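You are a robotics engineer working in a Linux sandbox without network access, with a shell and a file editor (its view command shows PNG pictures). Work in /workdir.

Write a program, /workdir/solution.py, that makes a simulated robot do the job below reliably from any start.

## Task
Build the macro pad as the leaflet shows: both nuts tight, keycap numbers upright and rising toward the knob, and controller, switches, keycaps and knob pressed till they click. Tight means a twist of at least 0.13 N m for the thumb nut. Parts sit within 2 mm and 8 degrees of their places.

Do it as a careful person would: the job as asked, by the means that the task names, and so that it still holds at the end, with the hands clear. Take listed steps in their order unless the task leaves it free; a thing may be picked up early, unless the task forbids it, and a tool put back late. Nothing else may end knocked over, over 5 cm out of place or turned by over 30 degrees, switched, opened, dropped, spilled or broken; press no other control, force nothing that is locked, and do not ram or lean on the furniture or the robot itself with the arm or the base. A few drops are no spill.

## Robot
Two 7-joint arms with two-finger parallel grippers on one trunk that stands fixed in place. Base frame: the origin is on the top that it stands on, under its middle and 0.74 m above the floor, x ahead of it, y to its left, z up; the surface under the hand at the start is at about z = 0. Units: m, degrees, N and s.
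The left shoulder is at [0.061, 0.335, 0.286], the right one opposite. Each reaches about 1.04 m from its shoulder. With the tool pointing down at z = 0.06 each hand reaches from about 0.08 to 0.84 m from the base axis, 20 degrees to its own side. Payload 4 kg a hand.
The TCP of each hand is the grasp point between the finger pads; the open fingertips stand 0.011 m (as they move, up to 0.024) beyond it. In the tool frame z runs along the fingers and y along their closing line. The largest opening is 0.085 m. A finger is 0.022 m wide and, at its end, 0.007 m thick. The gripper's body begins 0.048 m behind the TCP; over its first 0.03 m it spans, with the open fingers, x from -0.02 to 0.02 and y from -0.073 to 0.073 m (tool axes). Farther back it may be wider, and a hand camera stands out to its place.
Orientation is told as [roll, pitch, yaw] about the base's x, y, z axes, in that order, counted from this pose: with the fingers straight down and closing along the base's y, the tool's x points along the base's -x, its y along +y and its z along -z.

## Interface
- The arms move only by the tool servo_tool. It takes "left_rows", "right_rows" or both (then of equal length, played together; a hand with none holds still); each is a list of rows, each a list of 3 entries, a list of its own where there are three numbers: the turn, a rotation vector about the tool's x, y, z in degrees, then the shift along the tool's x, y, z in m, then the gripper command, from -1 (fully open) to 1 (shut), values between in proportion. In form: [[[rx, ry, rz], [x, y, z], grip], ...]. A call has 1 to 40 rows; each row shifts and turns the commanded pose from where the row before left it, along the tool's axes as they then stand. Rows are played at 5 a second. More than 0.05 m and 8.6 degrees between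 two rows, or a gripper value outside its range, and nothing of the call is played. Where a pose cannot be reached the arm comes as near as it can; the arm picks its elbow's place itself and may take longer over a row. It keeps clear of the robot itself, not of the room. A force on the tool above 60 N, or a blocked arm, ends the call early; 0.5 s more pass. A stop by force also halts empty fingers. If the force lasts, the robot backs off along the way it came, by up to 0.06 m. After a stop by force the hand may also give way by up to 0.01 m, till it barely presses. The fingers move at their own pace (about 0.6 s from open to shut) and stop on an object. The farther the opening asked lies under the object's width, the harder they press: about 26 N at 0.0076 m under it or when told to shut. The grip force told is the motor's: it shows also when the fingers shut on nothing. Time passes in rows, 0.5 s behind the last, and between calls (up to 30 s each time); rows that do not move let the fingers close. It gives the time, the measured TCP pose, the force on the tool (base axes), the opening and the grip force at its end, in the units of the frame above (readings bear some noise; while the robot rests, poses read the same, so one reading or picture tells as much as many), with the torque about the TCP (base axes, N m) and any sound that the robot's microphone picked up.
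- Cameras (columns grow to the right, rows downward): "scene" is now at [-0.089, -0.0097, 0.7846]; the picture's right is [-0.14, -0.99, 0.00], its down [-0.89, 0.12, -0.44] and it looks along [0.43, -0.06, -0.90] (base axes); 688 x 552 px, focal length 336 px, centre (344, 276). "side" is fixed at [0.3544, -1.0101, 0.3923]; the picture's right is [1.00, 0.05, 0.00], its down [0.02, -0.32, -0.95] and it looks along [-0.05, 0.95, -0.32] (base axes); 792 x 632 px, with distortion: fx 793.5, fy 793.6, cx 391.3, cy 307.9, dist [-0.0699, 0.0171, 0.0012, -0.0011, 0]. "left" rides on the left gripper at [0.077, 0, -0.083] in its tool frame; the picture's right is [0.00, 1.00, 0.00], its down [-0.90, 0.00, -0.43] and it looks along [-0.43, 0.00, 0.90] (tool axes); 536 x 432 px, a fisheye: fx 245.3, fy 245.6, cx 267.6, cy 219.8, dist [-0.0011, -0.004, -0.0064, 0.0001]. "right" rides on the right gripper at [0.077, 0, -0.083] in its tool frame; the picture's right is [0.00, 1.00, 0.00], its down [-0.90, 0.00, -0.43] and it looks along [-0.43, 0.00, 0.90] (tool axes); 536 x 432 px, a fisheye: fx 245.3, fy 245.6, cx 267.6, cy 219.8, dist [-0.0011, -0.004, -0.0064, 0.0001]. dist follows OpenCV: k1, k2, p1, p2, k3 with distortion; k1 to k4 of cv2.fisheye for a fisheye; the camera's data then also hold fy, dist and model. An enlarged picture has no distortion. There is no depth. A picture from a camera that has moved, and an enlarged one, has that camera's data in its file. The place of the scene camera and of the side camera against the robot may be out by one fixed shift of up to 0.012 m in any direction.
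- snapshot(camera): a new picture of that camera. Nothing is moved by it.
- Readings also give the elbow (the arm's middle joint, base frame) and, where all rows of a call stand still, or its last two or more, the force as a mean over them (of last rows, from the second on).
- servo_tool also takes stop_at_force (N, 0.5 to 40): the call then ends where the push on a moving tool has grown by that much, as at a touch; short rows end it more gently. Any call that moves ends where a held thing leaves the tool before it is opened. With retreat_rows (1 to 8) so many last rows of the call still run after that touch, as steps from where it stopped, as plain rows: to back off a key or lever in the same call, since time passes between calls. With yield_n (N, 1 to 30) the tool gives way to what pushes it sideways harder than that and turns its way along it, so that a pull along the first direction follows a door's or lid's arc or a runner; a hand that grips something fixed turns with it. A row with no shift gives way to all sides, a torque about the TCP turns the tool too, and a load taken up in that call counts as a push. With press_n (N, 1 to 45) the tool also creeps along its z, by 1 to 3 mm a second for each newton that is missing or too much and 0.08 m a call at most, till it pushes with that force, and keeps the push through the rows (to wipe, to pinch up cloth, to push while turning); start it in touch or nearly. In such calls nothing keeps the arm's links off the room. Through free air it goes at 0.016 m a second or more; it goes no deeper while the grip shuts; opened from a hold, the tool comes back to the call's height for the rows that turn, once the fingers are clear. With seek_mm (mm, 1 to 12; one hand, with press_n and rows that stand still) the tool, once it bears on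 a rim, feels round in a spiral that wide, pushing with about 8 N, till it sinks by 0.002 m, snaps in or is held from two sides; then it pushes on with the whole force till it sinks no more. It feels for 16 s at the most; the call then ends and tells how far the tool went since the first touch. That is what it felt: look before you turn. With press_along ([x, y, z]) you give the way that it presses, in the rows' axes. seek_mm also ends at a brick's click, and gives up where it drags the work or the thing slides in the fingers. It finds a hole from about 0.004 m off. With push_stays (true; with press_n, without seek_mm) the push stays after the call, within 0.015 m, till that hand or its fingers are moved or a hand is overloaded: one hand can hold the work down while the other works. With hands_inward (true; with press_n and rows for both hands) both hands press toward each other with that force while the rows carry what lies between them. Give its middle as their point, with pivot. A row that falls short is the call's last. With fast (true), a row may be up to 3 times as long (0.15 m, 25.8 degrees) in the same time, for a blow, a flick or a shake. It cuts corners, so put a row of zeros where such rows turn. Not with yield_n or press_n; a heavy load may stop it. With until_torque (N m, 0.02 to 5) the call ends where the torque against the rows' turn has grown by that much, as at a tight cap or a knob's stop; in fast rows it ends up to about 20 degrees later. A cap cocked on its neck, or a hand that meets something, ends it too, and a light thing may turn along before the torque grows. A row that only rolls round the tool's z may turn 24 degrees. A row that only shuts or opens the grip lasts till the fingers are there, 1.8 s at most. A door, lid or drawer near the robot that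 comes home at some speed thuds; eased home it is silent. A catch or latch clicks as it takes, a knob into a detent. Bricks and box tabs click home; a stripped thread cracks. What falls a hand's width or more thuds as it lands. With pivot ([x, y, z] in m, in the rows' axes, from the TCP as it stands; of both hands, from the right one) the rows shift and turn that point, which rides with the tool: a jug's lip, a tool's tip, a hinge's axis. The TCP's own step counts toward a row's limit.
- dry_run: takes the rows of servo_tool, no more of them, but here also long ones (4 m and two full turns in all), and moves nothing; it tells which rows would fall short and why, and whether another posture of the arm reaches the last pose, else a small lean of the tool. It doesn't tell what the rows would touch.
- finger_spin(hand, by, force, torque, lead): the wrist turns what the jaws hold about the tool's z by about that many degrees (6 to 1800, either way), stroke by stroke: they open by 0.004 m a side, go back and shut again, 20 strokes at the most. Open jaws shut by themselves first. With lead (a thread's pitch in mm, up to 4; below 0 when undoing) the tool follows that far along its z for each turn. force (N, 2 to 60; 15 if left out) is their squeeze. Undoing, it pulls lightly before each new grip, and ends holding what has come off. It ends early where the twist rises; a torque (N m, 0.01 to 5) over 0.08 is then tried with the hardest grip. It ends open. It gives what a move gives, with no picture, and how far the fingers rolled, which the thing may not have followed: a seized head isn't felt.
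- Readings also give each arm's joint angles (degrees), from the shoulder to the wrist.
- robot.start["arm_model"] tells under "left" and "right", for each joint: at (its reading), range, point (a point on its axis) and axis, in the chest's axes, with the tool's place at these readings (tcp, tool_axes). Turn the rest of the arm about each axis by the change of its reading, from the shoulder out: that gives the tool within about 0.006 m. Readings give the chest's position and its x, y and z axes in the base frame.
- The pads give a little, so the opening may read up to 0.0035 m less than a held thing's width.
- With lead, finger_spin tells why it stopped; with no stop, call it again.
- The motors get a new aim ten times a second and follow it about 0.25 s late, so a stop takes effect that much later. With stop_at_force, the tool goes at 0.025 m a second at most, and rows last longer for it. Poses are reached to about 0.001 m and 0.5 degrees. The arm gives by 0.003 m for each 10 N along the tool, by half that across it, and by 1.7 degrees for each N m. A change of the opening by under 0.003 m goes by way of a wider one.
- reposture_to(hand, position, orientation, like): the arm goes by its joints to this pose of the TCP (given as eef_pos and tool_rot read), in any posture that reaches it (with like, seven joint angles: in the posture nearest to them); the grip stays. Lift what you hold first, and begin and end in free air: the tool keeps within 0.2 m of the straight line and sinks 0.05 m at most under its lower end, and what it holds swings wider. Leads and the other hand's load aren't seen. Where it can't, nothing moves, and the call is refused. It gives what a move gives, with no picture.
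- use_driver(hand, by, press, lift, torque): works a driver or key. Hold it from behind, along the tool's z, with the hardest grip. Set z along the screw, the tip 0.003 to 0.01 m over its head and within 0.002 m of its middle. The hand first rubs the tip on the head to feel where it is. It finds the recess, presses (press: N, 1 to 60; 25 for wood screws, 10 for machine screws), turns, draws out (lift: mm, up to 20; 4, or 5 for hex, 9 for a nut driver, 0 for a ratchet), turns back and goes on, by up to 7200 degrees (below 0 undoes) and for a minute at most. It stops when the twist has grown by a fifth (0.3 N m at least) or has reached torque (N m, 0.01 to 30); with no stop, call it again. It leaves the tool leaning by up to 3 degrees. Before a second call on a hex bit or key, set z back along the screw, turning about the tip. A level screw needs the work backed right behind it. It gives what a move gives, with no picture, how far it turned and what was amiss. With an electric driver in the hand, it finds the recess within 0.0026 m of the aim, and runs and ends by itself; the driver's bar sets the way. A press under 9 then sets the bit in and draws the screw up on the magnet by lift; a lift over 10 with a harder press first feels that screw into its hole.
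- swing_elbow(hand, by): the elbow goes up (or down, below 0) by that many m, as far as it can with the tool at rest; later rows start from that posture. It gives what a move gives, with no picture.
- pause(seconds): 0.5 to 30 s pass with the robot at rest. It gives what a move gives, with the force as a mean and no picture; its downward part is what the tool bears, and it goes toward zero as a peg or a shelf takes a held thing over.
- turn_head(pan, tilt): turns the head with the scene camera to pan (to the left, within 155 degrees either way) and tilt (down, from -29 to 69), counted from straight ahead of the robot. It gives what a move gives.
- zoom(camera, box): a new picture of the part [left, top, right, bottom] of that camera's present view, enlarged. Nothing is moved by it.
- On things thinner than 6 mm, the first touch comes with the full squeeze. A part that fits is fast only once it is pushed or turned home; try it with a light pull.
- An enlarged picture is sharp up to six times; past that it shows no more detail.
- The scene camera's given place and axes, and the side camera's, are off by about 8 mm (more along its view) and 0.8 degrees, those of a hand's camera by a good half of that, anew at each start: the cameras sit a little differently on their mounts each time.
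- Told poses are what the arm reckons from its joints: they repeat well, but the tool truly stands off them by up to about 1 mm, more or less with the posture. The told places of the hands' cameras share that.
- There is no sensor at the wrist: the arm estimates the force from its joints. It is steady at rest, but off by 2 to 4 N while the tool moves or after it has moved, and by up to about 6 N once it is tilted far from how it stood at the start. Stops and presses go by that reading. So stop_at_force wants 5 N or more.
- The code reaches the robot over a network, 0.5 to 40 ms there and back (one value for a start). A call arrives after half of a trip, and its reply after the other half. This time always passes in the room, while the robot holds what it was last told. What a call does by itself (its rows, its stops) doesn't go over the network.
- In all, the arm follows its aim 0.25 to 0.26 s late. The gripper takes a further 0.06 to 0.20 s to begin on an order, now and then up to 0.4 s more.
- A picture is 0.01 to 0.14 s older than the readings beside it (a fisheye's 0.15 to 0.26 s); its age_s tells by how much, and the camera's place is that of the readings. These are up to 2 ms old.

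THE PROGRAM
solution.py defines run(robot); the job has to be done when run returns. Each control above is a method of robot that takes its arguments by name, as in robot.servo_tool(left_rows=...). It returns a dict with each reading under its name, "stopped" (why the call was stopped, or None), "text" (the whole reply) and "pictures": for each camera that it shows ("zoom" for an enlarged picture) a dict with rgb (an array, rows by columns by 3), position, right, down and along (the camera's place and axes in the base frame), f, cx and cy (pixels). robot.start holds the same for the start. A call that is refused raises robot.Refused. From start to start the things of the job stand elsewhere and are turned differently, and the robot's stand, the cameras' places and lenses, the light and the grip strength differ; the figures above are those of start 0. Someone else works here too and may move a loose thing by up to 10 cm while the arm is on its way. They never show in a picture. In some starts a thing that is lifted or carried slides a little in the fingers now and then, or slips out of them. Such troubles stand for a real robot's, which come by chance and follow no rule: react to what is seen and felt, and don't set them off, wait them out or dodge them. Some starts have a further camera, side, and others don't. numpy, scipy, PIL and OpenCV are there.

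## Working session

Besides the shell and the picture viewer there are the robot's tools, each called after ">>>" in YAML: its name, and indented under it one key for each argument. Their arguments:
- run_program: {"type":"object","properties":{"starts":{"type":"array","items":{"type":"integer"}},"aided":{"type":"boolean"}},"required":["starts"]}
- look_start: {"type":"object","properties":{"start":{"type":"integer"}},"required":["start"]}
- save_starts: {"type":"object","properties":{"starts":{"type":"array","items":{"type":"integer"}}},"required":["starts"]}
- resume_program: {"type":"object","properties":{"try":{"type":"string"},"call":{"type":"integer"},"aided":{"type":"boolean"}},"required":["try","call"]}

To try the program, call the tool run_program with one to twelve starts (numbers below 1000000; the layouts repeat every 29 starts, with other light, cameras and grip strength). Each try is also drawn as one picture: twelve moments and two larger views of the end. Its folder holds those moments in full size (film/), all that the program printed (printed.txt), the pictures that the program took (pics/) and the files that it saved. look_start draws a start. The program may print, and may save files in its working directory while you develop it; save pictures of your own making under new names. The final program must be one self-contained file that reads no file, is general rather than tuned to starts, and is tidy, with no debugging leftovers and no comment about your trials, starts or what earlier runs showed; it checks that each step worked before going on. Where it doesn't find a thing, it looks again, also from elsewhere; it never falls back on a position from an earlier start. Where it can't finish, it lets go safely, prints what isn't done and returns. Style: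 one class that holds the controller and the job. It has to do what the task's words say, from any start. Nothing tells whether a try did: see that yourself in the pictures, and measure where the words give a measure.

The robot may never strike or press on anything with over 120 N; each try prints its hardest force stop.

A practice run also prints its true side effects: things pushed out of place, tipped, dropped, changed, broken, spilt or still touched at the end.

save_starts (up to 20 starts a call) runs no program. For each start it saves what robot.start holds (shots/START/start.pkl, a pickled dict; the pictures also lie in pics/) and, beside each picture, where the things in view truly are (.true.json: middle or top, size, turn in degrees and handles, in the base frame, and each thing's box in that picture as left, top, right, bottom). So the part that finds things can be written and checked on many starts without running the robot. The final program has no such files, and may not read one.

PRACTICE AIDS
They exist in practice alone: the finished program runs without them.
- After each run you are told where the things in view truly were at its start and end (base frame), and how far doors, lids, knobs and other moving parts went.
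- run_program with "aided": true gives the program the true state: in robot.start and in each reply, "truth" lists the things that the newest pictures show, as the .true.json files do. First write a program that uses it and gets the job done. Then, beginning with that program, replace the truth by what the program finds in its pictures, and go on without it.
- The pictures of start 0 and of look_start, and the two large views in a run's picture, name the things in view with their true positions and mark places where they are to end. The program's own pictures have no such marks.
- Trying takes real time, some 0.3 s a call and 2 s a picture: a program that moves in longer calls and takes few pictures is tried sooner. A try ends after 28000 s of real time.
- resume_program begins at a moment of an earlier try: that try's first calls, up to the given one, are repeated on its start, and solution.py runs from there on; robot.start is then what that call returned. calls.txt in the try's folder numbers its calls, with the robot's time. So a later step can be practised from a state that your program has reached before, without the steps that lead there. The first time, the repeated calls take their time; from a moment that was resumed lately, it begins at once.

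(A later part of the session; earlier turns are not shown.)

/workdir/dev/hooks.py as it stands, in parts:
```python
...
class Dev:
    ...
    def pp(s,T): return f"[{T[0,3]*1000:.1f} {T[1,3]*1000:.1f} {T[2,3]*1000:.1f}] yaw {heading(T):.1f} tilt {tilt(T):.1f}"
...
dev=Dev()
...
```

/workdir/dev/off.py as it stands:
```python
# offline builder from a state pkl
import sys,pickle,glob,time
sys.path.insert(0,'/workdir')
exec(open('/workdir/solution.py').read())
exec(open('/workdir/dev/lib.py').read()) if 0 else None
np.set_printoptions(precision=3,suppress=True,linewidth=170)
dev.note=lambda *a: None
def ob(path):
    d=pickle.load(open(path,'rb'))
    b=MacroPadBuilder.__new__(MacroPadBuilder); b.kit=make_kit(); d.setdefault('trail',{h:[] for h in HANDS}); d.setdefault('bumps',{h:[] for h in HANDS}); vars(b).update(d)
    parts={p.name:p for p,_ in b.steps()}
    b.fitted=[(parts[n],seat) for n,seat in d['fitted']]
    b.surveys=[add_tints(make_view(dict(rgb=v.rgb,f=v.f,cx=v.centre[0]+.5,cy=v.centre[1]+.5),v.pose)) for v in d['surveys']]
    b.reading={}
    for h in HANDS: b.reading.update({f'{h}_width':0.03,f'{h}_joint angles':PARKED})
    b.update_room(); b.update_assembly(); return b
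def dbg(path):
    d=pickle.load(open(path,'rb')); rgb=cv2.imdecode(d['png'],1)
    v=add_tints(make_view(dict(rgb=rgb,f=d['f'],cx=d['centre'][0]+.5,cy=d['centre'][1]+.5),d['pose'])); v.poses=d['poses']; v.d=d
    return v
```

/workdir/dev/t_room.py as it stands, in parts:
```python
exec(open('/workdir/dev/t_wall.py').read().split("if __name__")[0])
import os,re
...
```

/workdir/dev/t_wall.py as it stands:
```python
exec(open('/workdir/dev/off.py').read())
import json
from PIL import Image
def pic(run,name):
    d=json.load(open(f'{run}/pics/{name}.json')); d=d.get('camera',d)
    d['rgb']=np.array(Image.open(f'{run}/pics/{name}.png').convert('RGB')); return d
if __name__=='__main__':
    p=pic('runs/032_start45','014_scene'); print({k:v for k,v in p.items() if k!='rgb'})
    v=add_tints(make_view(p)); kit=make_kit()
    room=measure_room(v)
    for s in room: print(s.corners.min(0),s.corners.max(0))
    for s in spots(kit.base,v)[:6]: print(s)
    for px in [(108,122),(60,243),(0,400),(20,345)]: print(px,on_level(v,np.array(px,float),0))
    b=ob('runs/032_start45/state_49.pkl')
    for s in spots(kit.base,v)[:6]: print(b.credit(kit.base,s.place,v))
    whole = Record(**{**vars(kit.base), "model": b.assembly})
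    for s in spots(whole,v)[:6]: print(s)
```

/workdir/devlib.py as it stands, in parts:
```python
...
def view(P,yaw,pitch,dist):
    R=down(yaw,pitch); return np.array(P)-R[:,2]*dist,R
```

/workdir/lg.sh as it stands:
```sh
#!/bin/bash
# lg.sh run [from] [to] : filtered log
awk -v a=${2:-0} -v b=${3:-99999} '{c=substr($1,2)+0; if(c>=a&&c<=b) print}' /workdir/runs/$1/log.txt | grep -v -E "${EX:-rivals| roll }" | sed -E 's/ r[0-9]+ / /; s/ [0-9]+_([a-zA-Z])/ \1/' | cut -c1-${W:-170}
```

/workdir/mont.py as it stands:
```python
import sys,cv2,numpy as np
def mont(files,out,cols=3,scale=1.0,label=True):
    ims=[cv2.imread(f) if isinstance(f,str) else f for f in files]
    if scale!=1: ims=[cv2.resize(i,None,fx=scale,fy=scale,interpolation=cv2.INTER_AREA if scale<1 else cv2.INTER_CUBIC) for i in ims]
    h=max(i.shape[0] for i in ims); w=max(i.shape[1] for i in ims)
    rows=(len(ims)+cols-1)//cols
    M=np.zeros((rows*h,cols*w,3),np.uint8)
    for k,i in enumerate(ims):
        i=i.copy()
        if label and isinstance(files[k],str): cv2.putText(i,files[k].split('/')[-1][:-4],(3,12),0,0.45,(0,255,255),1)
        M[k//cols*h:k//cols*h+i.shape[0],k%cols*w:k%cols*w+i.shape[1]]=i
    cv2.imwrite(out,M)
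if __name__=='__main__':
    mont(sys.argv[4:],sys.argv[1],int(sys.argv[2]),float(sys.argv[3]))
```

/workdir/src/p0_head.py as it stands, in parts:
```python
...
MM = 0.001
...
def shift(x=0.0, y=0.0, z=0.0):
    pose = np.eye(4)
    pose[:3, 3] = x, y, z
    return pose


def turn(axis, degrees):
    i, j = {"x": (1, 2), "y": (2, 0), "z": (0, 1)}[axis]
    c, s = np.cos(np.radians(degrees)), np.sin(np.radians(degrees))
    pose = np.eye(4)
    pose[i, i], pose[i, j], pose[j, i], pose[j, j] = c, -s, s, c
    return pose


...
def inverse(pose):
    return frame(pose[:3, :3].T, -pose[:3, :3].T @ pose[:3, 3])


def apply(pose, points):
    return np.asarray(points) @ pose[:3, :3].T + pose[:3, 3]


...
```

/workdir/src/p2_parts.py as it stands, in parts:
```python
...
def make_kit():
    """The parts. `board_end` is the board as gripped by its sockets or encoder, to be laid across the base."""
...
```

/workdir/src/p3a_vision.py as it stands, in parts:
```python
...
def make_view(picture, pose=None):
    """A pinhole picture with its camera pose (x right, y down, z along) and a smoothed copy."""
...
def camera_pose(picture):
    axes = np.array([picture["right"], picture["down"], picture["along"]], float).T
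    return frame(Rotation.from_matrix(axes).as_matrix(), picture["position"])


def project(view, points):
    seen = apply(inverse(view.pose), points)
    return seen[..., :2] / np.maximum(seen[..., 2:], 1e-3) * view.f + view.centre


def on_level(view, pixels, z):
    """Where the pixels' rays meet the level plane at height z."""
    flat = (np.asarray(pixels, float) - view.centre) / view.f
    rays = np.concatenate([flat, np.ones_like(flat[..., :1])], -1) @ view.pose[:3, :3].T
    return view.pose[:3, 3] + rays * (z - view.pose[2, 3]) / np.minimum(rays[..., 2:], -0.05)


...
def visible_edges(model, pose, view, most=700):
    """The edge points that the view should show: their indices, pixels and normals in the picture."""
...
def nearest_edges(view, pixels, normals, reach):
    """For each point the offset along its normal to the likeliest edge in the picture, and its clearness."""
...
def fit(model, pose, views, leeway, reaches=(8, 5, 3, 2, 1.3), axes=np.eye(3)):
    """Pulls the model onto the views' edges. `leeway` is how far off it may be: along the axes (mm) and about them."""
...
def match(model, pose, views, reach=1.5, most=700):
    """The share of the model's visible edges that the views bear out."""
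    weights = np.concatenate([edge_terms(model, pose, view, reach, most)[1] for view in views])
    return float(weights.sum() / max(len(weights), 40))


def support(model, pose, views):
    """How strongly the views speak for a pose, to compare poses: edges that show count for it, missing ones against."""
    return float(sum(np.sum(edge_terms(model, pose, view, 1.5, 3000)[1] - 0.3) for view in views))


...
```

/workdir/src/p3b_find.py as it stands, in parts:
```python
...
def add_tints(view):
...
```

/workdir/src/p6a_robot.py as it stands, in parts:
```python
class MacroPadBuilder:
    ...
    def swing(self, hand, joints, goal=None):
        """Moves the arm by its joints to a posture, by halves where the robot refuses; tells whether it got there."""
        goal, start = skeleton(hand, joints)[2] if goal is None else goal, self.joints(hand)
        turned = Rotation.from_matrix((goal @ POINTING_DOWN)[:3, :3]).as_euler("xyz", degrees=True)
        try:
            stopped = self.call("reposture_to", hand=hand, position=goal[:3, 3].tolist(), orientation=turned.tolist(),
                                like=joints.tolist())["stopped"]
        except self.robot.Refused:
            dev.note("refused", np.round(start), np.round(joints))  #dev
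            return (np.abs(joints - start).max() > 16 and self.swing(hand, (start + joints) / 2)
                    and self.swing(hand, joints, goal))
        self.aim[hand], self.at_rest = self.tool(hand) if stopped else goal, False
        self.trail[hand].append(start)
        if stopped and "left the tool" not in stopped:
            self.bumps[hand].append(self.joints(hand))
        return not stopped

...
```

View /tmp/m.png

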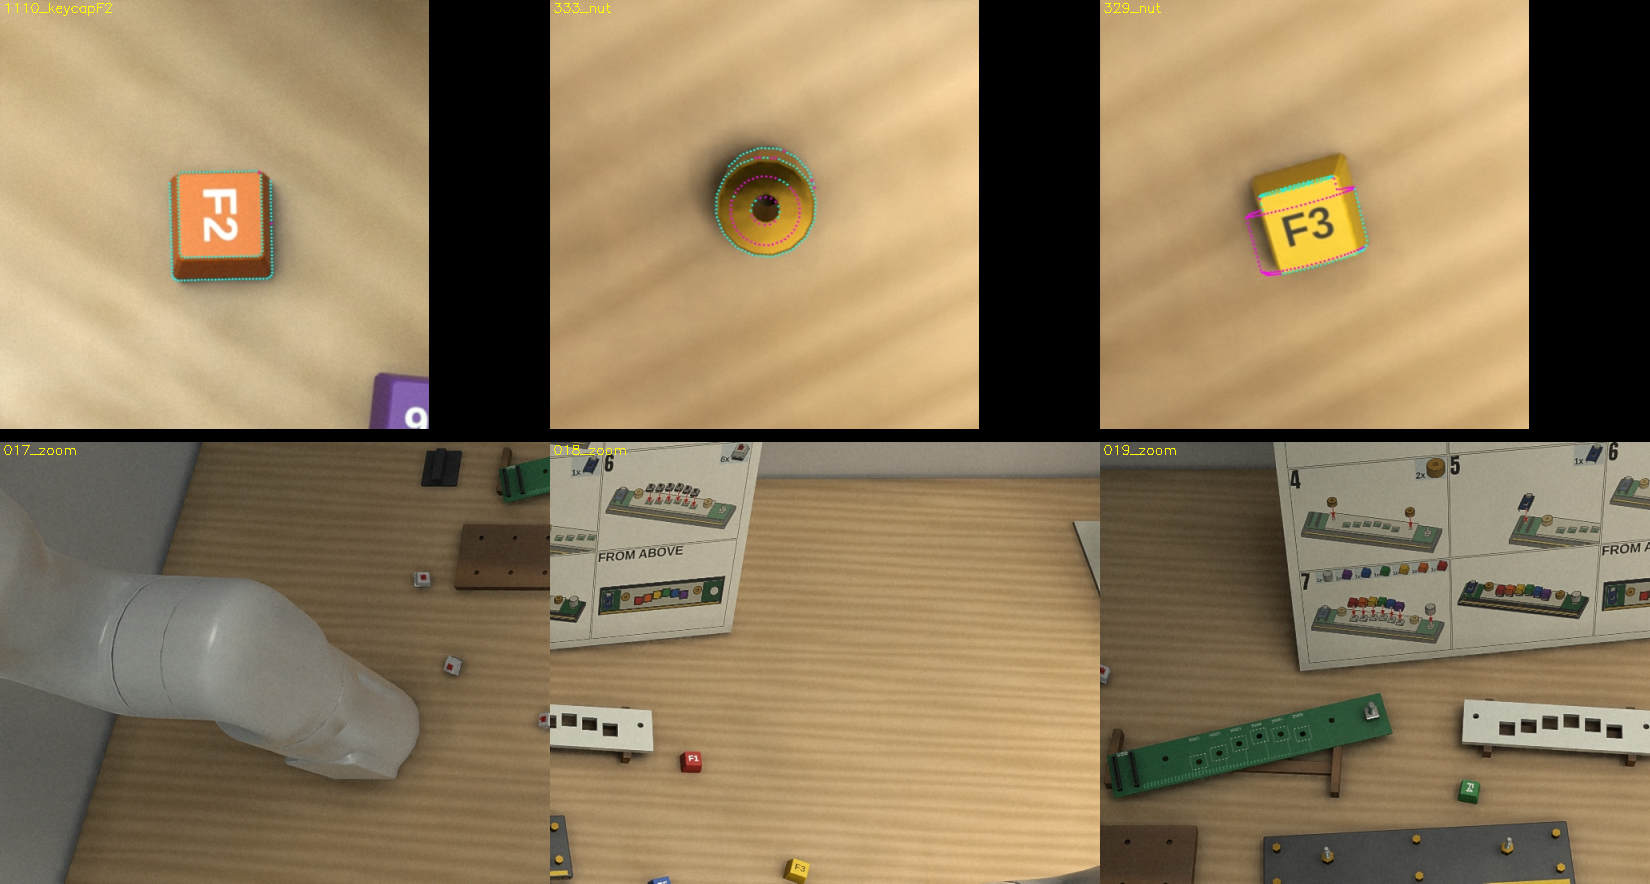

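```bash
cd /workdir; cat > dev/rp.py <<'EOF'
# replay helpers
exec(open('/workdir/dev/t_wall.py').read().split("if __name__")[0])
import os,re,functools
kit=make_kit()
PARTS={p.name.replace(' ',''):p for p in [kit.base,kit.board,kit.plate,kit.nut,kit.controller,kit.switch,kit.knob,*kit.caps]}
@functools.cache
def index(run):
    out=[]
    for f in sorted(glob.glob(run+'/pics/*_zoom.json'),key=lambda f:int(os.path.basename(f).split('_')[0])):
        d=json.load(open(f)); out.append((os.path.basename(f)[:-5],d))
    return out
def pair(path):
    run=path.split('/dbg')[0]; close=dbg(path); L=index(run)
    small=cv2.resize(close.rgb,(67,54),interpolation=cv2.INTER_AREA).astype(float)
    c=[(np.abs(cv2.resize(pic(run,n)['rgb'],(67,54),interpolation=cv2.INTER_AREA)-small).mean(),i) for i,(n,d) in enumerate(L) if abs(d['f']-close.f)<1 and np.linalg.norm(np.array(d['position'])-close.pose[:3,3])<0.02]
    i=min(c)[1]; mount=inverse(camera_pose(L[i][1]))@close.pose
    j=i
    while L[j][1]['f']>900 and j>0: j-=1
    p=pic(run,L[j][0]); wide=add_tints(make_view(p,camera_pose(p)@mount)); wide.name=L[j][0]
    p=pic(run,L[i][0]); c2=make_view(p,close.pose); c2.poses=close.poses; c2.d=close.d
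    w=close.d['width'] if np.linalg.norm(0)==1 else None
    return wide,c2
def draw(view,items,path=None,gain=1.2):
    im=np.clip(view.rgb[:,:,::-1]*gain,0,255).astype(np.uint8).copy()
    for model,pose in items:
        idx,px,n=visible_edges(model,pose,view,900)
        if not len(idx): continue
        o,c=nearest_edges(view,px,n,1.5); w=c*np.exp(-0.5*(o/1.5)**2)
        for p,k in zip(px,w): cv2.circle(im,(int(round(p[0]*8)),int(round(p[1]*8))),6,(255,255,0) if k>0.4 else (255,0,255),-1,cv2.LINE_AA,3)
    if path: cv2.imwrite(path,im)
    return im
EOF
cat > /tmp/t.py <<'EOF'
exec(open('/workdir/dev/rp.py').read())
wide,close=pair('runs/037_start64/dbg/333_nut.pkl')
part=kit.nut
for z in (-6,-3,0,3,6):
  for k in (0,11):
    sp=on_level(close,project(close,apply(close.poses[0],part.middle)),0.006+z*MM)
    pose=fit(part.model,shift(*sp)@shift(z=-0.006)@turn('z',k),[close],(5,5,2,4,4,15),(14,8,5,3,2,1.3))
    print(z,dev.pp(pose),match(part.model,pose,[close]),support(part.model,pose,[close]))
draw(close,[(part.model,pose)],'/tmp/a.png')
print(support(part.model,close.poses[0],[close]))
wide,close=pair('runs/037_start119/dbg/1110_keycapF2.pkl')
draw(wide,[],'/tmp/b.png',1)
px=project(wide,apply(close.poses[0],(0.005,0.005,0.0117))); print(px,wide.tint[int(px[1]),int(px[0])],wide.rgb[int(px[1]),int(px[0])],wide.tint[int(px[1])+40,int(px[0])],wide.rgb[int(px[1])+40,int(px[0])])
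cv2.imwrite('/tmp/c.png',np.clip(wide.tint*200+128,0,255).astype(np.uint8))
EOF
python3 /tmp/t.py; python3 mont.py /tmp/m.png 3 1 /tmp/a.png /tmp/b.png /tmp/c.png; grep pads runs/037_start64/log.txt
```

```text
-6 [486.6 -217.2 -3.9] yaw 1.0 tilt 8.1 0.6657317389463296 71.68342083348058
-6 [486.6 -217.3 -3.8] yaw 17.6 tilt 7.9 0.6497968174216833 68.56017621464991
-3 [488.9 -218.6 0.1] yaw 0.8 tilt 0.5 0.783754436248585 99.65341386720851
-3 [488.9 -218.6 0.1] yaw 1.1 tilt 0.4 0.7880338745657194 100.53497816053819
0 [489.0 -218.7 0.5] yaw 0.8 tilt 0.5 0.7922436806629433 103.86341661988102
0 [489.0 -218.7 0.5] yaw 1.1 tilt 0.5 0.787183478779586 100.84698010737429
3 [489.1 -218.7 0.9] yaw 1.0 tilt 0.6 0.7863876475065573 100.68224303385736
3 [489.1 -218.7 0.9] yaw 1.1 tilt 0.5 0.7863908229834176 100.68290035756746
6 [489.2 -218.8 1.3] yaw 0.7 tilt 0.5 0.7789583229598406 102.01812279044603
6 [489.2 -218.8 1.3] yaw 1.3 tilt 0.5 0.7866102866690692 101.21493962716642
38.481278197561956
[279.99 332.33] [ 0.363  0.286 -0.025] [185 112  62] [-0.001 -0.01   0.012] [162 145 113]
c4 t7 r0 004_pads_left 0.840 [-0.38 3.94 2.87]
c8 t14 r7 008_pads_right 0.856 [-1.97 -2.99 3.70]
```

View /tmp/m.png

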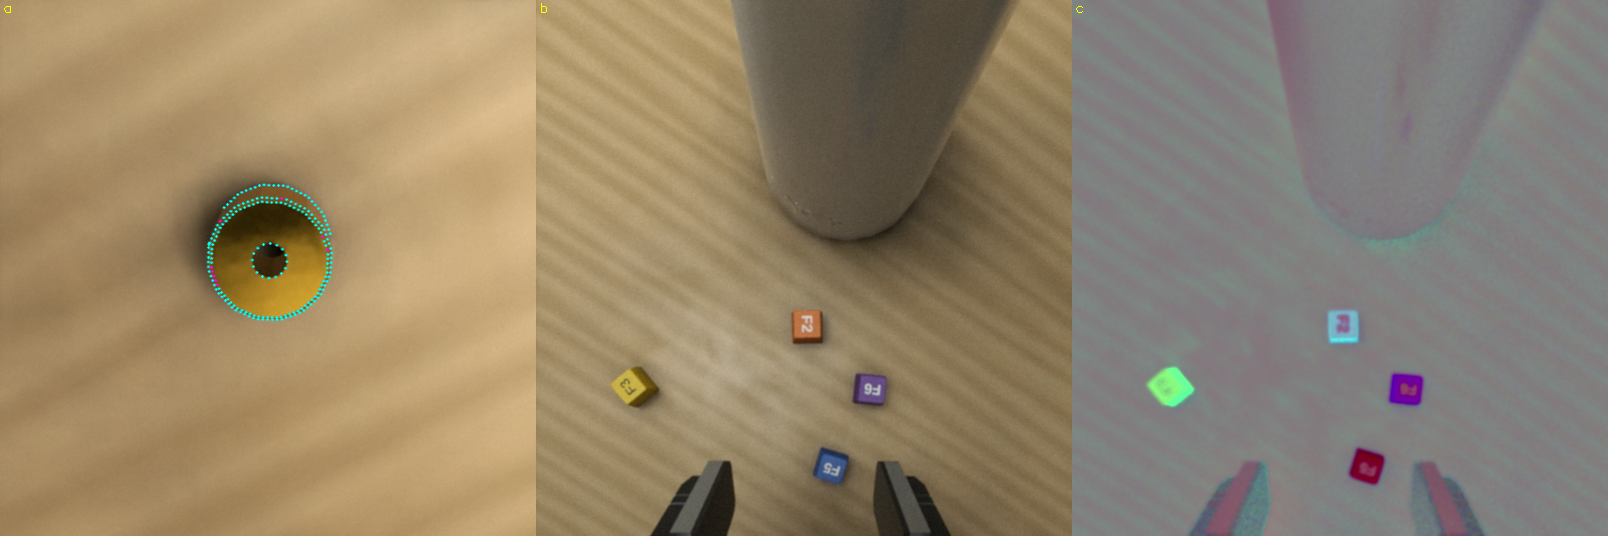

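```bash
cd /workdir; for a in "74 1525 2000" "92 1375 1680" "64 1407 1690"; do set -- $a; echo == $1; EX="rivals| roll | via | off | shut " W=120 ./lg.sh 037_start$1 $2 $3 | head -48; done
```

```text
== 74
c1525 t1987 pad 0.788 [-0.48 -0.47 0.48] [201.6 208.6 0.8] yaw 169.9 tilt 0.0
c1525 t1987 seated 0.898 [-0.1 -0.4 1.3] yaw 0.1 tilt 0.8
c1525 t1987 ===== 17 knob
c1529 t1995 knob 0.633 0.710 0.902 [267.9 -320.3 1.6] yaw 5.2 tilt 0.1
c1529 t1995 grasp right seat (193 20) 6 0.603 0.924 1.294 0.047 [29 29 31 127 -14 47 -156]
c1533 t2003 close 0.853 [267.9 -320.4 1.4] yaw 5.4 tilt 0.1
c1535 t2005 down None [-0.20 0.18 -0.12] (0.700 1.700 -1.800)
c1541 t2010 held 0.724 [-0.52 -0.95 -0.08] [0.02 -0.01 0.56] 0.020
c1541 t2010 seating 0.194 0.003 0.021 [94 38 -0 101 27 27 -58] 159.923
c1545 t2018 held 0.797 [1.20 0.70 -0.12] [-0.21 -0.16 0.28] 0.020
c1546 t2022 STOP servo_tool DROP the held thing left the tool (([0.40 0.33 0.66] [-0.30 -5 0 50.10 -0.20 104.90 90.20]) 
c1552 t2026 TEXT servo_tool (right hand out of reach, approached as far as the arm can: row 2 (row 2: the arm would meet
c1557 t2030 pad 0.774 [0.19 -0.22 -0.42] [201.8 208.4 0.3] yaw 170.1 tilt 0.1
c1557 t2030 seated 0.262 [0.3 0.0 12.4] yaw -0.1 tilt 0.7
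c1562 t2036 knob 0.643 0.713 0.758 [74.4 157.0 2.6] yaw 2.9 tilt 0.5
c1562 t2036 grasp right seat (-50 -10) 2 0.600 1.166 1.240 0.025 [83 34 -0 105 -13 35 -122]
c1566 t2043 close 0.651 [74.9 156.6 2.2] yaw -0.4 tilt 0.3
c1568 t2046 down None [0.06 -0.22 -0.12] (-0.300 1.700 -1.500)
c1574 t2050 held 0.432 [-0.09 -1.38 0.02] [0.33 0.14 0.32] 0.020
c1574 t2050 seating 0.029 0.003 0.038 [83 41 -0 91 -9 40 -139] 169.769
c1577 t2054 held 0.425 [-0.02 -0.10 0.10] [0.12 -0.15 0.53] 0.020
c1589 t2067 knob 0.795 0.748 0.850 [320.9 62.4 17.4] yaw 4.9 tilt 179.5
c1592 t2075 drag [0.04 0 0] -0.010 (-1.100 1.900 -0.500)
c1593 t2077 dragged [0.04 0.00 -0.02] (-0.600 4.200 -0.100)
c1598 t2081 knob 0.600 0.828 0.847 [327.2 63.4 1.8] yaw 2.3 tilt 0.4
c1598 t2081 grasp right seat (-65 -10) 0 0.586 1.005 1.102 0.049 [49 35 -0 104 -15 38 -102]
c1602 t2087 close 0.611 [327.4 62.9 2.1] yaw 3.2 tilt 0.3
c1604 t2090 down None [0.22 -0.34 0.11] (0.200 2.200 0.000)
c1610 t2095 held 0.391 [-0.00 -0.72 0.16] [-0.34 1.05 -0.20] 0.018
c1610 t2095 seating 0.065 0.003 0.030 [81 43 -0 86 -12 48 -105] 170.097
c1611 t2098 STOP reposture_to stopped (right hand): the held thing left the tool; the commanded pose is now the measured
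c1621 t2108 pad 0.818 [-0.06 -0.01 0.03] [201.7 208.4 0.4] yaw 170.1 tilt 0.1
c1621 t2108 seated 0.262 [0.0 0.1 14.0] yaw 1.3 tilt 0.9
c1625 t2114 knob 0.259 0.756 0.339 [144.1 229.1 18.4] yaw -122.7 tilt 85.0
c1626 t2114 knob 0.274 0.379 0.274 [81.9 244.8 19.6] yaw 26.1 tilt 89.0
c1627 t2114 knob 0.255 0.601 0.247 [124.0 202.0 11.3] yaw -0.7 tilt 4.6
c1636 t2154 knob 0.240 0.879 0.355 [24.2 -291.2 10.3] yaw -1.5 tilt 90.6
c1637 t2154 knob 0.144 0.619 0.306 [-55.4 -305.9 20.6] yaw -179.7 tilt 90.0
c1641 t2159 knob 0.157 0.741 0.298 [-52.0 -425.7 21.0] yaw 179.9 tilt 90.0
c1655 t2180 knob 0.772 0.746 0.817 [246.7 144.9 17.5] yaw 1.2 tilt 179.7
c1658 t2188 drag [-0.04 -0.01 0] -0.010 (-1.700 1.800 -0.400)
c1659 t2190 dragged [-0.04 -0.01 -0.01] (0.500 0.300 7.400)
c1664 t2193 knob 0.556 0.582 0.692 [227.1 141.1 2.3] yaw 0.8 tilt 0.3
c1664 t2193 grasp right seat (218 -10) 0 0.586 1.027 1.166 0.025 [75 35 -0 104 11 34 135]
c1668 t2202 close 0.646 [227.3 140.6 2.1] yaw 1.3 tilt 0.1
c1670 t2205 down None [0.56 0.51 -0.54] (0.900 2.900 -0.900)
c1676 t2210 held 0.579 [-0.20 -0.86 0.10] [1.07 0.08 -0.35] 0.018
c1676 t2210 seating 0.035 0.003 0.022 [90 40 -0 92 7 39 142] 169.785
== 92
c1375 t1779 pad 0.681 [-0.41 -0.05 -0.16] [297.8 -66.9 0.2] yaw -91.6 tilt 0.1
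c1375 t1779 seated 0.766 [0.3 0.2 1.2] yaw 0.4 tilt 0.6
c1375 t1779 ===== 17 knob
c1380 t1792 knob 0.735 0.779 0.904 [323.2 -390.4 0.3] yaw -2.5 tilt 0.1
c1380 t1792 grasp right seat (125 10) 2 0.600 0.563 0.702 0.047 [-20 24 -0 128 -9 37 153]
c1384 t1798 close 0.707 [323.0 -390.6 -0.2] yaw -2.9 tilt 0.0
c1386 t1801 down None [0.41 0.02 -0.38] (0.800 -0.300 2.800)
c1392 t1806 held 0.710 [0.24 -0.66 -0.40] [-0.05 -0.06 0.44] 0.020
c1392 t1806 seating 0.093 0.003 0.052 [24 23 -0 128 -12 36 142] 170.178
c1393 t1811 STOP reposture_to DROP the held thing left the tool (([0.40 0.33 0.66] [1.90 -4.80 1.90 49.70 0 105.30 90]) 
c1402 t1819 pad 0.610 [-0.98 1.05 -0.74] [296.8 -65.8 -0.5] yaw -91.7 tilt 0.1
c1402 t1819 seated 0.160 [0.2 -0.1 2.9] yaw 7.1 tilt 1.7
c1406 t1822 knob 0.247 0.450 0.302 [295.4 -181.5 38.2] yaw 1.7 tilt 173.2
c1407 t1822 knob 0.299 0.686 0.347 [316.7 -182.7 0.9] yaw -2.3 tilt 4.8
c1408 t1822 knob 0.265 0.867 0.280 [303.5 -141.4 9.9] yaw 86.5 tilt 83.9
c1412 t1829 knob 0.182 0.921 0.513 [21.9 297.9 10.0] yaw -177.8 tilt 89.9
c1413 t1829 knob 0.110 0.925 0.396 [51.2 273.6 33.4] yaw -4.3 tilt 90.9
c1414 t1829 knob 0.146 0.939 0.291 [20.1 337.8 10.6] yaw -177.8 tilt 89.7
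c1416 t1837 no path [2 -5 2 50 0 105 90] [96 64 -33 48 51 77 -96]
c1422 t1851 knob 0.146 0.742 0.437 [13.0 -310.2 10.7] yaw 96.3 tilt 89.2
c1428 t1861 knob 0.230 0.696 0.461 [536.9 208.2 10.5] yaw -84.6 tilt 90.7
c1429 t1861 knob 0.261 0.677 0.234 [649.6 230.0 11.3] yaw 5.5 tilt 95.0
c1444 t1876 knob 0.181 0.920 0.514 [21.9 299.1 10.0] yaw -177.8 tilt 89.5
c1445 t1876 knob 0.104 0.929 0.397 [51.3 274.7 32.3] yaw -2.5 tilt 91.3
c1446 t1876 knob 0.147 0.946 0.295 [20.2 336.5 10.6] yaw -177.7 tilt 89.3
c1455 t1905 knob 0.245 0.759 0.283 [110.5 -373.2 10.1] yaw -177.5 tilt 90.2
c1456 t1905 knob 0.098 0.766 0.319 [-57.8 -340.3 20.3] yaw 180.0 tilt 90.4
c1457 t1905 knob 0.192 0.777 0.421 [138.3 -361.8 32.5] yaw -86.9 tilt 90.3
c1463 t1927 knob 0.314 0.684 0.415 [542.0 216.0 10.0] yaw -4.3 tilt 82.7
c1464 t1927 knob 0.281 0.870 0.261 [582.7 216.1 33.3] yaw -4.4 tilt 82.2
c1465 t1927 knob 0.229 0.885 0.235 [608.2 210.8 9.9] yaw -4.5 tilt 84.1
c1473 t1942 knob 0.038 0.882 0.310 [-81.6 560.3 16.1] yaw -0.0 tilt 179.6
c1474 t1942 knob 0.104 0.963 0.275 [-47.0 577.3 31.5] yaw 158.5 tilt 88.3
c1475 t1942 knob 0.096 0.972 0.282 [16.0 584.9 19.4] yaw 144.3 tilt 88.9
c1478 t1959 no path [3 -5 3 50 -0 105 90] [92 60 -35 52 49 67 114]
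c1478 t1959 no path [3 -5 3 50 -0 105 90] [92 62 -34 52 50 64 -67]
c1478 t1959 no path [3 -5 3 50 -0 105 90] [90 46 -21 83 33 37 -36]
c1481 t1970 no path [76 31 -4 73 2 76 100] [152 32 28 120 10 34 75]
c1485 t1980 knob 0.083 0.655 0.318 [-38.9 93.1 32.9] yaw -1.1 tilt 91.0
c1486 t1980 knob 0.083 0.731 0.312 [-39.7 89.9 31.9] yaw 179.4 tilt 89.6
c1487 t1980 knob 0.109 0.732 0.315 [-42.0 109.3 31.4] yaw 166.5 tilt 89.1
c1487 t1980 no path [90 43 -1 90 -10 65 -24] [85 50 -40 83 58 55 -86]
c1492 t1992 knob 0.187 0.813 0.347 [15.6 346.0 10.0] yaw 148.0 tilt 89.9
c1493 t1992 knob 0.119 0.871 0.305 [-74.0 324.0 20.7] yaw -179.9 tilt 89.5
c1494 t1992 knob 0.113 0.891 0.313 [-76.4 330.9 32.5] yaw -179.8 tilt 89.6
c1503 t2013 knob 0.058 0.942 0.313 [268.2 585.9 10.7] yaw -178.1 tilt 88.3
c1504 t2013 knob 0.061 0.821 0.414 [312.3 565.5 32.4] yaw 154.7 tilt 89.4
c1505 t2013 knob 0.062 0.947 0.318 [287.8 575.9 20.8] yaw -179.7 tilt 88.0
== 64
c1407 t2066 ===== 17 knob
c1411 t2071 knob 0.621 0.689 0.803 [390.4 -146.0 0.8] yaw 4.1 tilt 0.2
c1411 t2071 grasp right seat (72 0) 0 0.687 0.005 0.224 0.047 [29 28 -0 117 0 35 42]
c1415 t2080 close 0.651 [388.8 -146.1 -0.3] yaw 4.3 tilt 0.2
c1418 t2083 down None [0.36 0.01 -0.25] (-3.400 -0.500 0.600)
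c1423 t2087 held 0.774 [0.06 -0.34 -0.54] [-0.90 -0.02 0.34] 0.019
c1423 t2087 seating 0.046 0.003 0.051 [53 28 -0 117 -1 36 29] 178.808
c1424 t2092 STOP reposture_to DROP the held thing left the tool (([0.40 0.33 0.66] [2.70 -5.20 2.60 50.30 0.10 104.80 89
c1431 t2098 pad 0.464 [-1.30 0.61 -0.36] [283.0 83.6 -0.4] yaw -92.2 tilt 0.2
c1431 t2098 seated 0.127 [0.1 -0.3 0.1] yaw -0.3 tilt 1.6
c1435 t2101 knob 0.310 0.704 0.300 [278.7 -13.2 10.0] yaw 0.6 tilt 86.7
c1436 t2101 knob 0.200 0.739 0.188 [296.6 5.3 21.2] yaw -1.8 tilt 1.1
c1437 t2101 knob 0.147 0.770 0.185 [269.1 6.4 22.0] yaw -1.7 tilt 0.6
c1443 t2116 knob 0.327 0.912 0.352 [-61.2 629.1 9.9] yaw -179.8 tilt 81.4
c1444 t2116 knob 0.103 0.937 0.353 [-60.1 679.8 32.3] yaw 0.5 tilt 90.1
c1445 t2116 knob 0.112 0.949 0.353 [-60.2 706.4 32.4] yaw 0.5 tilt 90.4
c1449 t2121 knob 0.270 0.869 0.354 [-60.6 604.4 20.2] yaw -0.5 tilt 93.8
c1450 t2121 knob 0.090 0.929 0.347 [-60.0 637.6 32.2] yaw -179.9 tilt 90.3
c1451 t2121 knob 0.327 0.632 0.298 [-50.8 427.3 10.2] yaw -88.6 tilt 88.8
c1456 t2132 knob 0.246 0.580 0.376 [559.6 243.6 19.9] yaw -109.9 tilt 93.4
c1471 t2147 knob 0.327 0.900 0.347 [-61.2 629.4 9.9] yaw -179.8 tilt 81.5
c1472 t2147 knob 0.094 0.937 0.351 [-59.9 661.8 32.3] yaw -179.6 tilt 89.6
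c1473 t2147 knob 0.112 0.953 0.353 [-60.1 707.0 32.4] yaw 0.4 tilt 90.6
c1477 t2152 knob 0.226 0.915 0.358 [-60.7 592.5 20.1] yaw 179.5 tilt 85.4
c1478 t2152 knob 0.090 0.932 0.346 [-60.0 641.3 32.2] yaw 179.9 tilt 89.9
c1479 t2152 knob 0.330 0.628 0.290 [-50.9 433.5 10.4] yaw -88.5 tilt 88.8
c1484 t2162 knob 0.221 0.551 0.355 [559.3 243.3 20.3] yaw -109.3 tilt 91.1
c1502 t2200 knob 0.317 0.574 0.531 [21.0 -44.0 19.2] yaw -28.0 tilt 89.5
c1503 t2200 knob 0.355 0.515 0.526 [-10.6 -86.8 20.9] yaw -30.8 tilt 88.5
c1504 t2200 knob 0.246 0.727 0.332 [-53.1 51.4 19.5] yaw 111.7 tilt 96.8
c1504 t2200 no path [82 39 0 100 -8 61 -16] [85 50 -40 85 59 55 -86]
c1509 t2212 knob 0.188 0.913 0.367 [9.5 334.2 21.8] yaw 146.5 tilt 89.6
c1510 t2212 knob 0.126 0.846 0.472 [12.7 286.0 10.0] yaw 150.8 tilt 88.1
c1511 t2212 knob 0.103 0.896 0.322 [27.2 289.7 32.2] yaw -42.0 tilt 91.0
c1520 t2232 knob 0.069 0.955 0.307 [217.9 729.1 20.1] yaw -118.6 tilt 91.1
c1521 t2232 knob 0.056 0.908 0.326 [259.8 735.3 10.6] yaw -157.8 tilt 89.4
c1522 t2232 knob 0.056 0.937 0.326 [294.6 729.9 10.0] yaw 164.8 tilt 88.5
c1526 t2238 knob 0.065 0.945 0.314 [307.3 739.8 10.0] yaw -113.7 tilt 90.1
c1527 t2238 knob 0.067 0.929 0.321 [332.0 737.4 10.5] yaw -145.3 tilt 89.6
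c1528 t2238 knob 0.057 0.939 0.327 [381.4 729.4 10.2] yaw 173.4 tilt 88.6
c1535 t2250 knob 0.367 0.633 0.347 [546.6 194.5 0.4] yaw 2.3 tilt 2.4
c1539 t2255 knob 0.226 0.725 0.272 [270.1 158.6 21.8] yaw -1.8 tilt 2.9
c1540 t2255 knob 0.220 0.790 0.297 [302.6 141.5 16.6] yaw 0.5 tilt 176.1
c1541 t2255 knob 0.346 0.828 0.304 [288.0 129.5 29.9] yaw 87.1 tilt 88.5
c1548 t2274 knob 0.272 0.851 0.317 [-30.8 734.6 32.2] yaw -179.6 tilt 88.1
c1549 t2274 knob 0.176 0.872 0.266 [90.9 740.9 10.2] yaw 155.8 tilt 90.9
c1550 t2274 knob 0.183 0.888 0.266 [146.2 742.0 10.2] yaw 149.2 tilt 90.9
c1554 t2279 knob 0.219 0.875 0.266 [149.9 739.0 31.9] yaw 153.7 tilt 92.1
```

```bash
cd /workdir; export EX="rivals| roll | via | off | shut | down " W=110; ./lg.sh 037_start64 1273 1404 | head -24; echo; ./lg.sh 037_start62 1335 1580 | head -50; echo;  ./lg.sh 037_start92 1113 1313 | head -50
```

```text
c1273 t1852 pad 0.507 [-0.56 1.35 -0.49] [282.7 84.3 0.0] yaw -92.0 tilt 0.1
c1273 t1852 seated 0.816 [-0.0 0.1 0.4] yaw 0.5 tilt 0.6
c1273 t1852 ===== 16 keycap F6
c1277 t1856 keycapF6 0.831 0.637 0.648 [147.4 -29.2 0.2] yaw 71.5 tilt 0.3
c1277 t1856 legend 0.420 [147.4 -29.2 0.2] yaw -108.5 tilt 0.3
c1277 t1856 grasp right seat (72 0) 2 0.660 0.143 0.689 0.015 [48 26 -34 129 27 32 -31]
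c1282 t1863 close 0.765 [147.7 -30.1 0.3] yaw -108.6 tilt 0.3
c1290 t1871 held 0.810 [-0.26 -0.21 0.24] [-0.84 -3.43 0.03] 0.017
c1290 t1871 seating 0.216 0.002 0.052 [57 31 -0 111 -4 35 34] 176.208
c1293 t1876 held 0.783 [-0.39 -0.08 0.54] [0.61 1.30 0.11] 0.017
c1297 t1879 held 0.760 [0.06 -0.32 0.49] [1.04 2.81 0.36] 0.017
c1297 t1879 pad 0.444 [0.33 -1.40 -0.14] [283.0 82.9 -0.1] yaw -92.3 tilt 0.2
c1301 t1884 base 0.752 0.475 0.554 [284.1 84.0 2.0] yaw -92.1 tilt 1.6
c1301 t1884 seating 0.280 0.002 0.053 [60 32 -0 108 2 40 27] 178.985
c1304 t1894 held 0.715 [0.32 0.20 0.04] [-0.24 0.03 -0.19] 0.017
c1308 t1897 held 0.742 [-0.07 -0.02 0.16] [0.42 0.06 0.23] 0.017
c1308 t1897 pad 0.447 [-0.06 -0.92 -0.30] [283.2 82.8 -0.2] yaw -92.2 tilt 0.1
c1312 t1902 base 0.748 0.470 0.554 [284.3 84.2 2.0] yaw -92.1 tilt 1.7
c1312 t1902 seating 0.222 0.002 0.053 [60 32 -0 108 2 40 27] 178.779
c1315 t1912 held 0.794 [-0.04 0.17 -0.33] [-0.70 0.01 -0.30] 0.017
c1319 t1916 held 0.831 [0.20 -0.08 0.17] [-0.09 0.18 0.00] 0.017
c1319 t1916 pad 0.470 [-0.31 -1.04 -0.21] [283.2 82.9 -0.1] yaw -92.1 tilt 0.1
c1321 t1918 set in None [0.39 -0.12 0.47] (-5.200 -0.400 2.800)
c1323 t1919 held 0.704 [-0.47 -0.38 0.00] [1.14 -4.61 0.36] 0.017

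c1335 t1803 pad 0.683 [0.74 -0.29 0.48] [311.1 76.6 0.2] yaw -84.6 tilt 0.0
c1335 t1803 seated 0.807 [-0.0 0.2 0.7] yaw 0.6 tilt 0.7
c1335 t1803 ===== 15 keycap F5
c1339 t1806 keycapF5 0.838 0.625 0.717 [234.5 -9.5 0.5] yaw -7.7 tilt 0.3
c1339 t1806 legend 0.361 [234.5 -9.5 0.5] yaw -97.7 tilt 0.3
c1339 t1806 grasp right seat (82 0) 2 0.660 0.149 0.363 0.022 [61 27 -0 119 0 34 21]
c1343 t1814 close 0.864 [234.0 -8.7 0.7] yaw -97.8 tilt 0.1
c1350 t1821 held 0.911 [-0.09 -0.79 0.34] [1.83 0.47 0.14] 0.017
c1350 t1821 seating 0.033 0.002 0.052 [57 35 -0 103 3 42 36] 177.893
c1353 t1824 held 0.828 [0.15 0.23 -0.03] [-1.05 0.14 -0.16] 0.017
c1354 t1828 STOP servo_tool DROP the held thing left the tool (([0.40 0.33 0.66] [1.80 -5 1.70 50 0.20 105.10 
c1363 t1835 pad 0.690 [-0.70 0.37 -0.39] [310.4 77.0 -0.2] yaw -84.6 tilt 0.1
c1363 t1835 seated 0.375 [-0.5 -0.9 -2.0] yaw 1.4 tilt 2.2
c1367 t1838 keycapF5 0.478 0.650 0.318 [290.8 28.7 1.0] yaw 73.8 tilt 5.0
c1371 t1845 keycapF5 0.618 0.484 0.598 [175.6 320.3 9.3] yaw 128.0 tilt 99.2
c1371 t1845 grasp left move (218 45) 2 0.507 2.354 6.042 0.029 [-42 42 -23 121 2 62 159]
c1376 t1860 close 0.528 [172.3 323.7 12.1] yaw 129.7 tilt 98.7
c1387 t1877 keycapF5 0.618 0.573 0.521 [158.0 338.7 19.9] yaw -33.7 tilt 97.1
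c1392 t1892 drag [-0.02 -0.03 0] -0.014 (1.300 0.200 0.200)
c1393 t1896 TEXT servo_tool (right hand out of reach, approached as far as the arm can: row 3 (row 3: the arm 
c1393 t1896 dragged [-0.01 -0.01 -0.02] (1.100 0.900 0.300)
c1400 t1905 keycapF5 0.660 0.501 0.578 [166.5 322.8 12.4] yaw 57.1 tilt 175.4
c1407 t1918 drag [-0.02 -0.03 0] -0.014 (-0.400 1.200 2.100)
c1408 t1921 dragged [-0.02 -0.03 -0.02] (2.900 3.900 4.000)
c1414 t1925 keycapF5 0.617 0.527 0.532 [184.8 326.6 33.7] yaw -36.3 tilt 91.4
c1414 t1925 grasp right move (54 0) 0 0.778 3.079 6.625 0.009 [79 60 -0 48 -0 72 -26]
c1418 t1933 close 0.370 [177.6 334.4 31.5] yaw -39.8 tilt 91.3
c1423 t1941 keycapF5 0.565 0.551 0.535 [158.9 339.3 31.4] yaw -35.1 tilt 97.7
c1423 t1941 refused [75 56 -2 51 2 73 73] [0 -5 0 50 0 105 90]
c1438 t1958 keycapF5 0.600 0.515 0.628 [168.5 323.3 10.8] yaw 140.3 tilt 98.8
c1438 t1958 grasp left move (230 45) 2 0.479 2.835 6.502 0.031 [-52 42 -23 125 0 59 159]
c1443 t1974 close 0.648 [162.5 324.8 12.5] yaw 143.3 tilt 98.9
c1454 t1990 keycapF5 0.624 0.425 0.419 [146.0 338.3 20.9] yaw -20.2 tilt 96.0
c1457 t2001 refused [79 65 2 36 -2 78 -48] [76 66 -0 37 -14 83 -68]
c1458 t2002 refused [78 65 0 37 -7 80 -58] [76 66 -0 37 -14 83 -68]
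c1458 t2002 refused [78 65 0 37 -7 80 -58] [76 66 -0 37 -14 83 -68]
c1458 t2002 refused [78 65 0 37 -7 80 -58] [76 66 -0 37 -14 83 -68]
c1458 t2002 no path [78 65 0 37 -7 80 -58] [76 66 -0 37 -14 83 -68]
c1460 t2004 TEXT servo_tool (right hand out of reach, approached as far as the arm can: row 5 (row 5: the arm 
c1461 t2007 drag [-0.01 -0.04 0] -0.010 (1.000 0.400 0.200)
c1462 t2010 dragged [0.02 -0.04 -0.04] (-0.400 2.400 -0.400)
c1469 t2017 keycapF5 0.665 0.646 0.579 [152.1 321.8 34.7] yaw -16.5 tilt 102.0
c1469 t2017 grasp right move (90 55) 4 0.613 2.506 7.350 0.015 [76 46 -0 122 17 -44 -4]
c1474 t2026 close 0.548 [158.7 323.9 34.3] yaw -16.7 tilt 102.3
c1485 t2041 keycapF5 0.625 0.569 0.585 [173.7 330.5 32.9] yaw -20.0 tilt 90.9
c1485 t2041 grasp right move (-70 -15) 0 0.859 2.720 7.524 0.015 [76 50 -0 72 -12 46 -139]
c1489 t2048 close 0.192 [169.0 327.8 30.5] yaw -15.0 tilt 90.9
c1498 t2056 keycapF5 0.556 0.486 0.502 [166.8 312.0 30.2] yaw 162.2 tilt 95.2
c1512 t2076 keycapF5 0.605 0.700 0.619 [150.7 332.7 28.4] yaw -18.6 tilt 98.3
c1517 t2090 TEXT servo_tool (right hand out of reach, approached as far as the arm can: row 1 (row 1: the arm 

c1113 t1434 pad 0.632 [-0.29 -0.71 0.35] [297.4 -67.3 -0.0] yaw -92.1 tilt 0.1
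c1113 t1434 seated 0.782 [0.1 0.1 0.5] yaw -0.4 tilt 0.3
c1113 t1434 ===== 15 keycap F5
c1117 t1440 keycapF5 0.722 0.625 0.619 [318.0 -268.3 2.2] yaw 19.9 tilt 2.5
c1117 t1440 legend 0.370 [318.0 -268.3 2.2] yaw -70.0 tilt 2.5
c1117 t1440 grasp left seat (-70 -2) 0 0.688 0.127 1.001 0.039 [67 60 0 47 0 75 3]
c1122 t1458 close 0.769 [320.0 -268.2 2.1] yaw -69.9 tilt 3.7
c1129 t1466 held 0.887 [-0.11 -0.36 0.82] [-0.02 4.01 0.72] 0.017
c1129 t1466 seating 0.100 0.002 0.053 [61 40 0 92 1 50 29] 177.556
c1132 t1469 held 0.889 [0.07 -0.53 -0.19] [0.03 0.04 -0.00] 0.017
c1136 t1472 held 0.893 [0.26 0.14 0.37] [0.17 -0.02 -0.05] 0.017
c1136 t1472 pad 0.598 [1.06 -0.06 0.44] [298.5 -67.4 0.4] yaw -91.9 tilt 0.0
c1137 t1476 STOP servo_tool DROP the held thing left the tool (([0.30 -0.10 0.07] [61.10 42 -0.20 93.40 1.50 4
c1138 t1478 TEXT servo_tool (heard: snap)
c1138 t1478 set in stopped in row 3 (left [0.01 0.44 5.57] (-0.900 0.000 -0.100)
c1139 t1479 TEXT servo_tool (heard: pop)
c1143 t1482 pad 0.676 [0.21 0.04 0.08] [298.7 -67.3 0.5] yaw -91.9 tilt 0.0
c1143 t1482 seated 0.718 [0.0 0.1 4.6] yaw 0.8 tilt 2.0
c1160 t1495 keycapF5 0.616 0.727 0.664 [515.1 333.2 17.8] yaw 64.6 tilt 99.5
c1160 t1495 grasp left move (-25 -15) 2 0.673 2.534 5.747 0.027 [4 45 0 82 6 66 18]
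c1164 t1504 close 0.225 [518.9 333.1 15.8] yaw 61.6 tilt 99.5
c1170 t1509 keycapF5 0.679 0.709 0.647 [535.1 340.9 11.3] yaw -114.2 tilt 91.9
c1170 t1509 grasp left move (-24 30) 2 0.671 3.382 6.542 0.042 [-16 29 0 130 80 -19 -43]
c1174 t1518 close 0.749 [530.9 334.0 10.0] yaw -114.4 tilt 93.9
c1184 t1532 keycapF5 0.667 0.490 0.505 [531.5 331.9 20.2] yaw -116.1 tilt 91.8
c1184 t1532 grasp left move (-206 -15) 0 0.755 3.791 7.090 0.055 [13 33 28 116 -49 31 -102]
c1188 t1541 close 0.226 [527.8 332.0 17.3] yaw -121.5 tilt 92.4
c1194 t1547 keycapF5 0.665 0.510 0.495 [529.9 333.9 30.7] yaw -117.3 tilt 96.7
c1194 t1547 grasp left move (130 -15) 0 0.777 2.594 7.165 0.066 [-11 33 0 111 -25 32 -98]
c1198 t1553 close 0.208 [525.5 332.3 30.4] yaw -120.2 tilt 96.8
c1204 t1558 keycapF5 0.705 0.512 0.496 [515.7 338.5 17.1] yaw 62.8 tilt 96.5
c1204 t1558 grasp left move (110 30) 4 0.762 3.338 7.932 0.021 [17 48 0 84 25 69 -141]
c1208 t1564 close 0.612 [516.2 338.3 16.6] yaw 62.9 tilt 94.4
c1219 t1575 keycapF5 0.658 0.491 0.520 [506.8 338.1 31.7] yaw 72.5 tilt 92.5
c1219 t1575 grasp left move (10 -15) 0 0.815 2.631 7.418 0.053 [-2 45 0 84 -2 66 -6]
c1223 t1586 close 0.226 [510.5 333.0 29.8] yaw 77.3 tilt 92.6
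c1229 t1591 keycapF5 0.681 0.521 0.508 [525.1 333.7 20.9] yaw -106.3 tilt 92.5
c1229 t1591 grasp left move (30 30) 4 0.786 3.246 7.918 0.035 [15 30 0 130 -86 -21 45]
c1234 t1600 close 0.582 [523.9 333.2 18.8] yaw -106.5 tilt 92.4
c1248 t1615 keycapF5 0.666 0.488 0.536 [532.9 327.0 31.6] yaw -121.7 tilt 94.0
c1248 t1615 grasp left move (-32 45) 2 0.534 4.467 7.874 0.052 [-27 37 0 137 65 -42 -8]
c1253 t1625 close 0.526 [527.5 328.8 32.9] yaw -122.1 tilt 93.3
c1264 t1638 keycapF5 0.655 0.555 0.555 [532.4 326.7 20.2] yaw -121.3 tilt 92.0
c1267 t1644 drag [-0.00 -0.04 0] -0.013 (1.300 -0.900 -0.300)
c1268 t1646 dragged [0.00 -0.04 -0.03] (1.400 0.600 -1.900)
c1273 t1650 keycapF5 0.661 0.522 0.658 [521.4 332.7 12.1] yaw 57.5 tilt 176.7
c1276 t1657 drag [-0.01 -0.04 0] -0.010 (1.600 0.800 5.100)
c1277 t1659 dragged [-0.01 -0.04 -0.02] (0.700 2.000 -1.000)
c1282 t1662 keycapF5 0.613 0.679 0.657 [521.8 325.3 20.2] yaw -114.4 tilt 89.6
c1282 t1662 grasp left move (-24 30) 0 0.649 2.268 5.494 0.050 [-14 28 0 133 73 -19 -38]
```

```bash
cd /workdir; EX="rivals| roll | via | off | shut | down " W=110 ./lg.sh 037_start64 1323 1404 | head -24; python3 mont.py /tmp/m.png 3 1 runs/037_start64/dbg/{1297_pad,1135_pad,1273_pad}.jpg; for r in runs/037*; do echo $r $(grep -E "_pad " $r/log.txt | awk '{print $5}' | sort -n | awk '{a[NR]=$1} END{print a[1],a[2],a[int(NR*0.1)+1],a[int(NR/2)+1]}'); done
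```

```text
c1323 t1919 held 0.704 [-0.47 -0.38 0.00] [1.14 -4.61 0.36] 0.017
c1332 t1933 press 24 -5.792 (-1.600 0.200 2.700)
c1336 t1936 pad 0.467 [1.09 0.10 0.03] [284.3 83.0 -0.0] yaw -92.4 tilt 0.1
c1336 t1936 seated 0.782 [-0.1 -0.1 -5.1] yaw 0.1 tilt 2.9
c1403 t2061 FAILED keycap F6 the keycap F6 is nowhere to be seen
runs/037_start100 0.566 0.573 0.634 0.743
runs/037_start105 0.460 0.547 0.629 0.709
runs/037_start106 0.499 0.525 0.576 0.699
runs/037_start116
runs/037_start118 0.406 0.522 0.594 0.704
runs/037_start119 0.500 0.508 0.537 0.732
runs/037_start126 0.550 0.618 0.655 0.721
runs/037_start133 0.821 0.870 0.821 0.870
runs/037_start62 0.585 0.595 0.624 0.767
runs/037_start64 0.397 0.408 0.429 0.654
runs/037_start74 0.565 0.618 0.729 0.812
runs/037_start92 0.562 0.598 0.633 0.718
```

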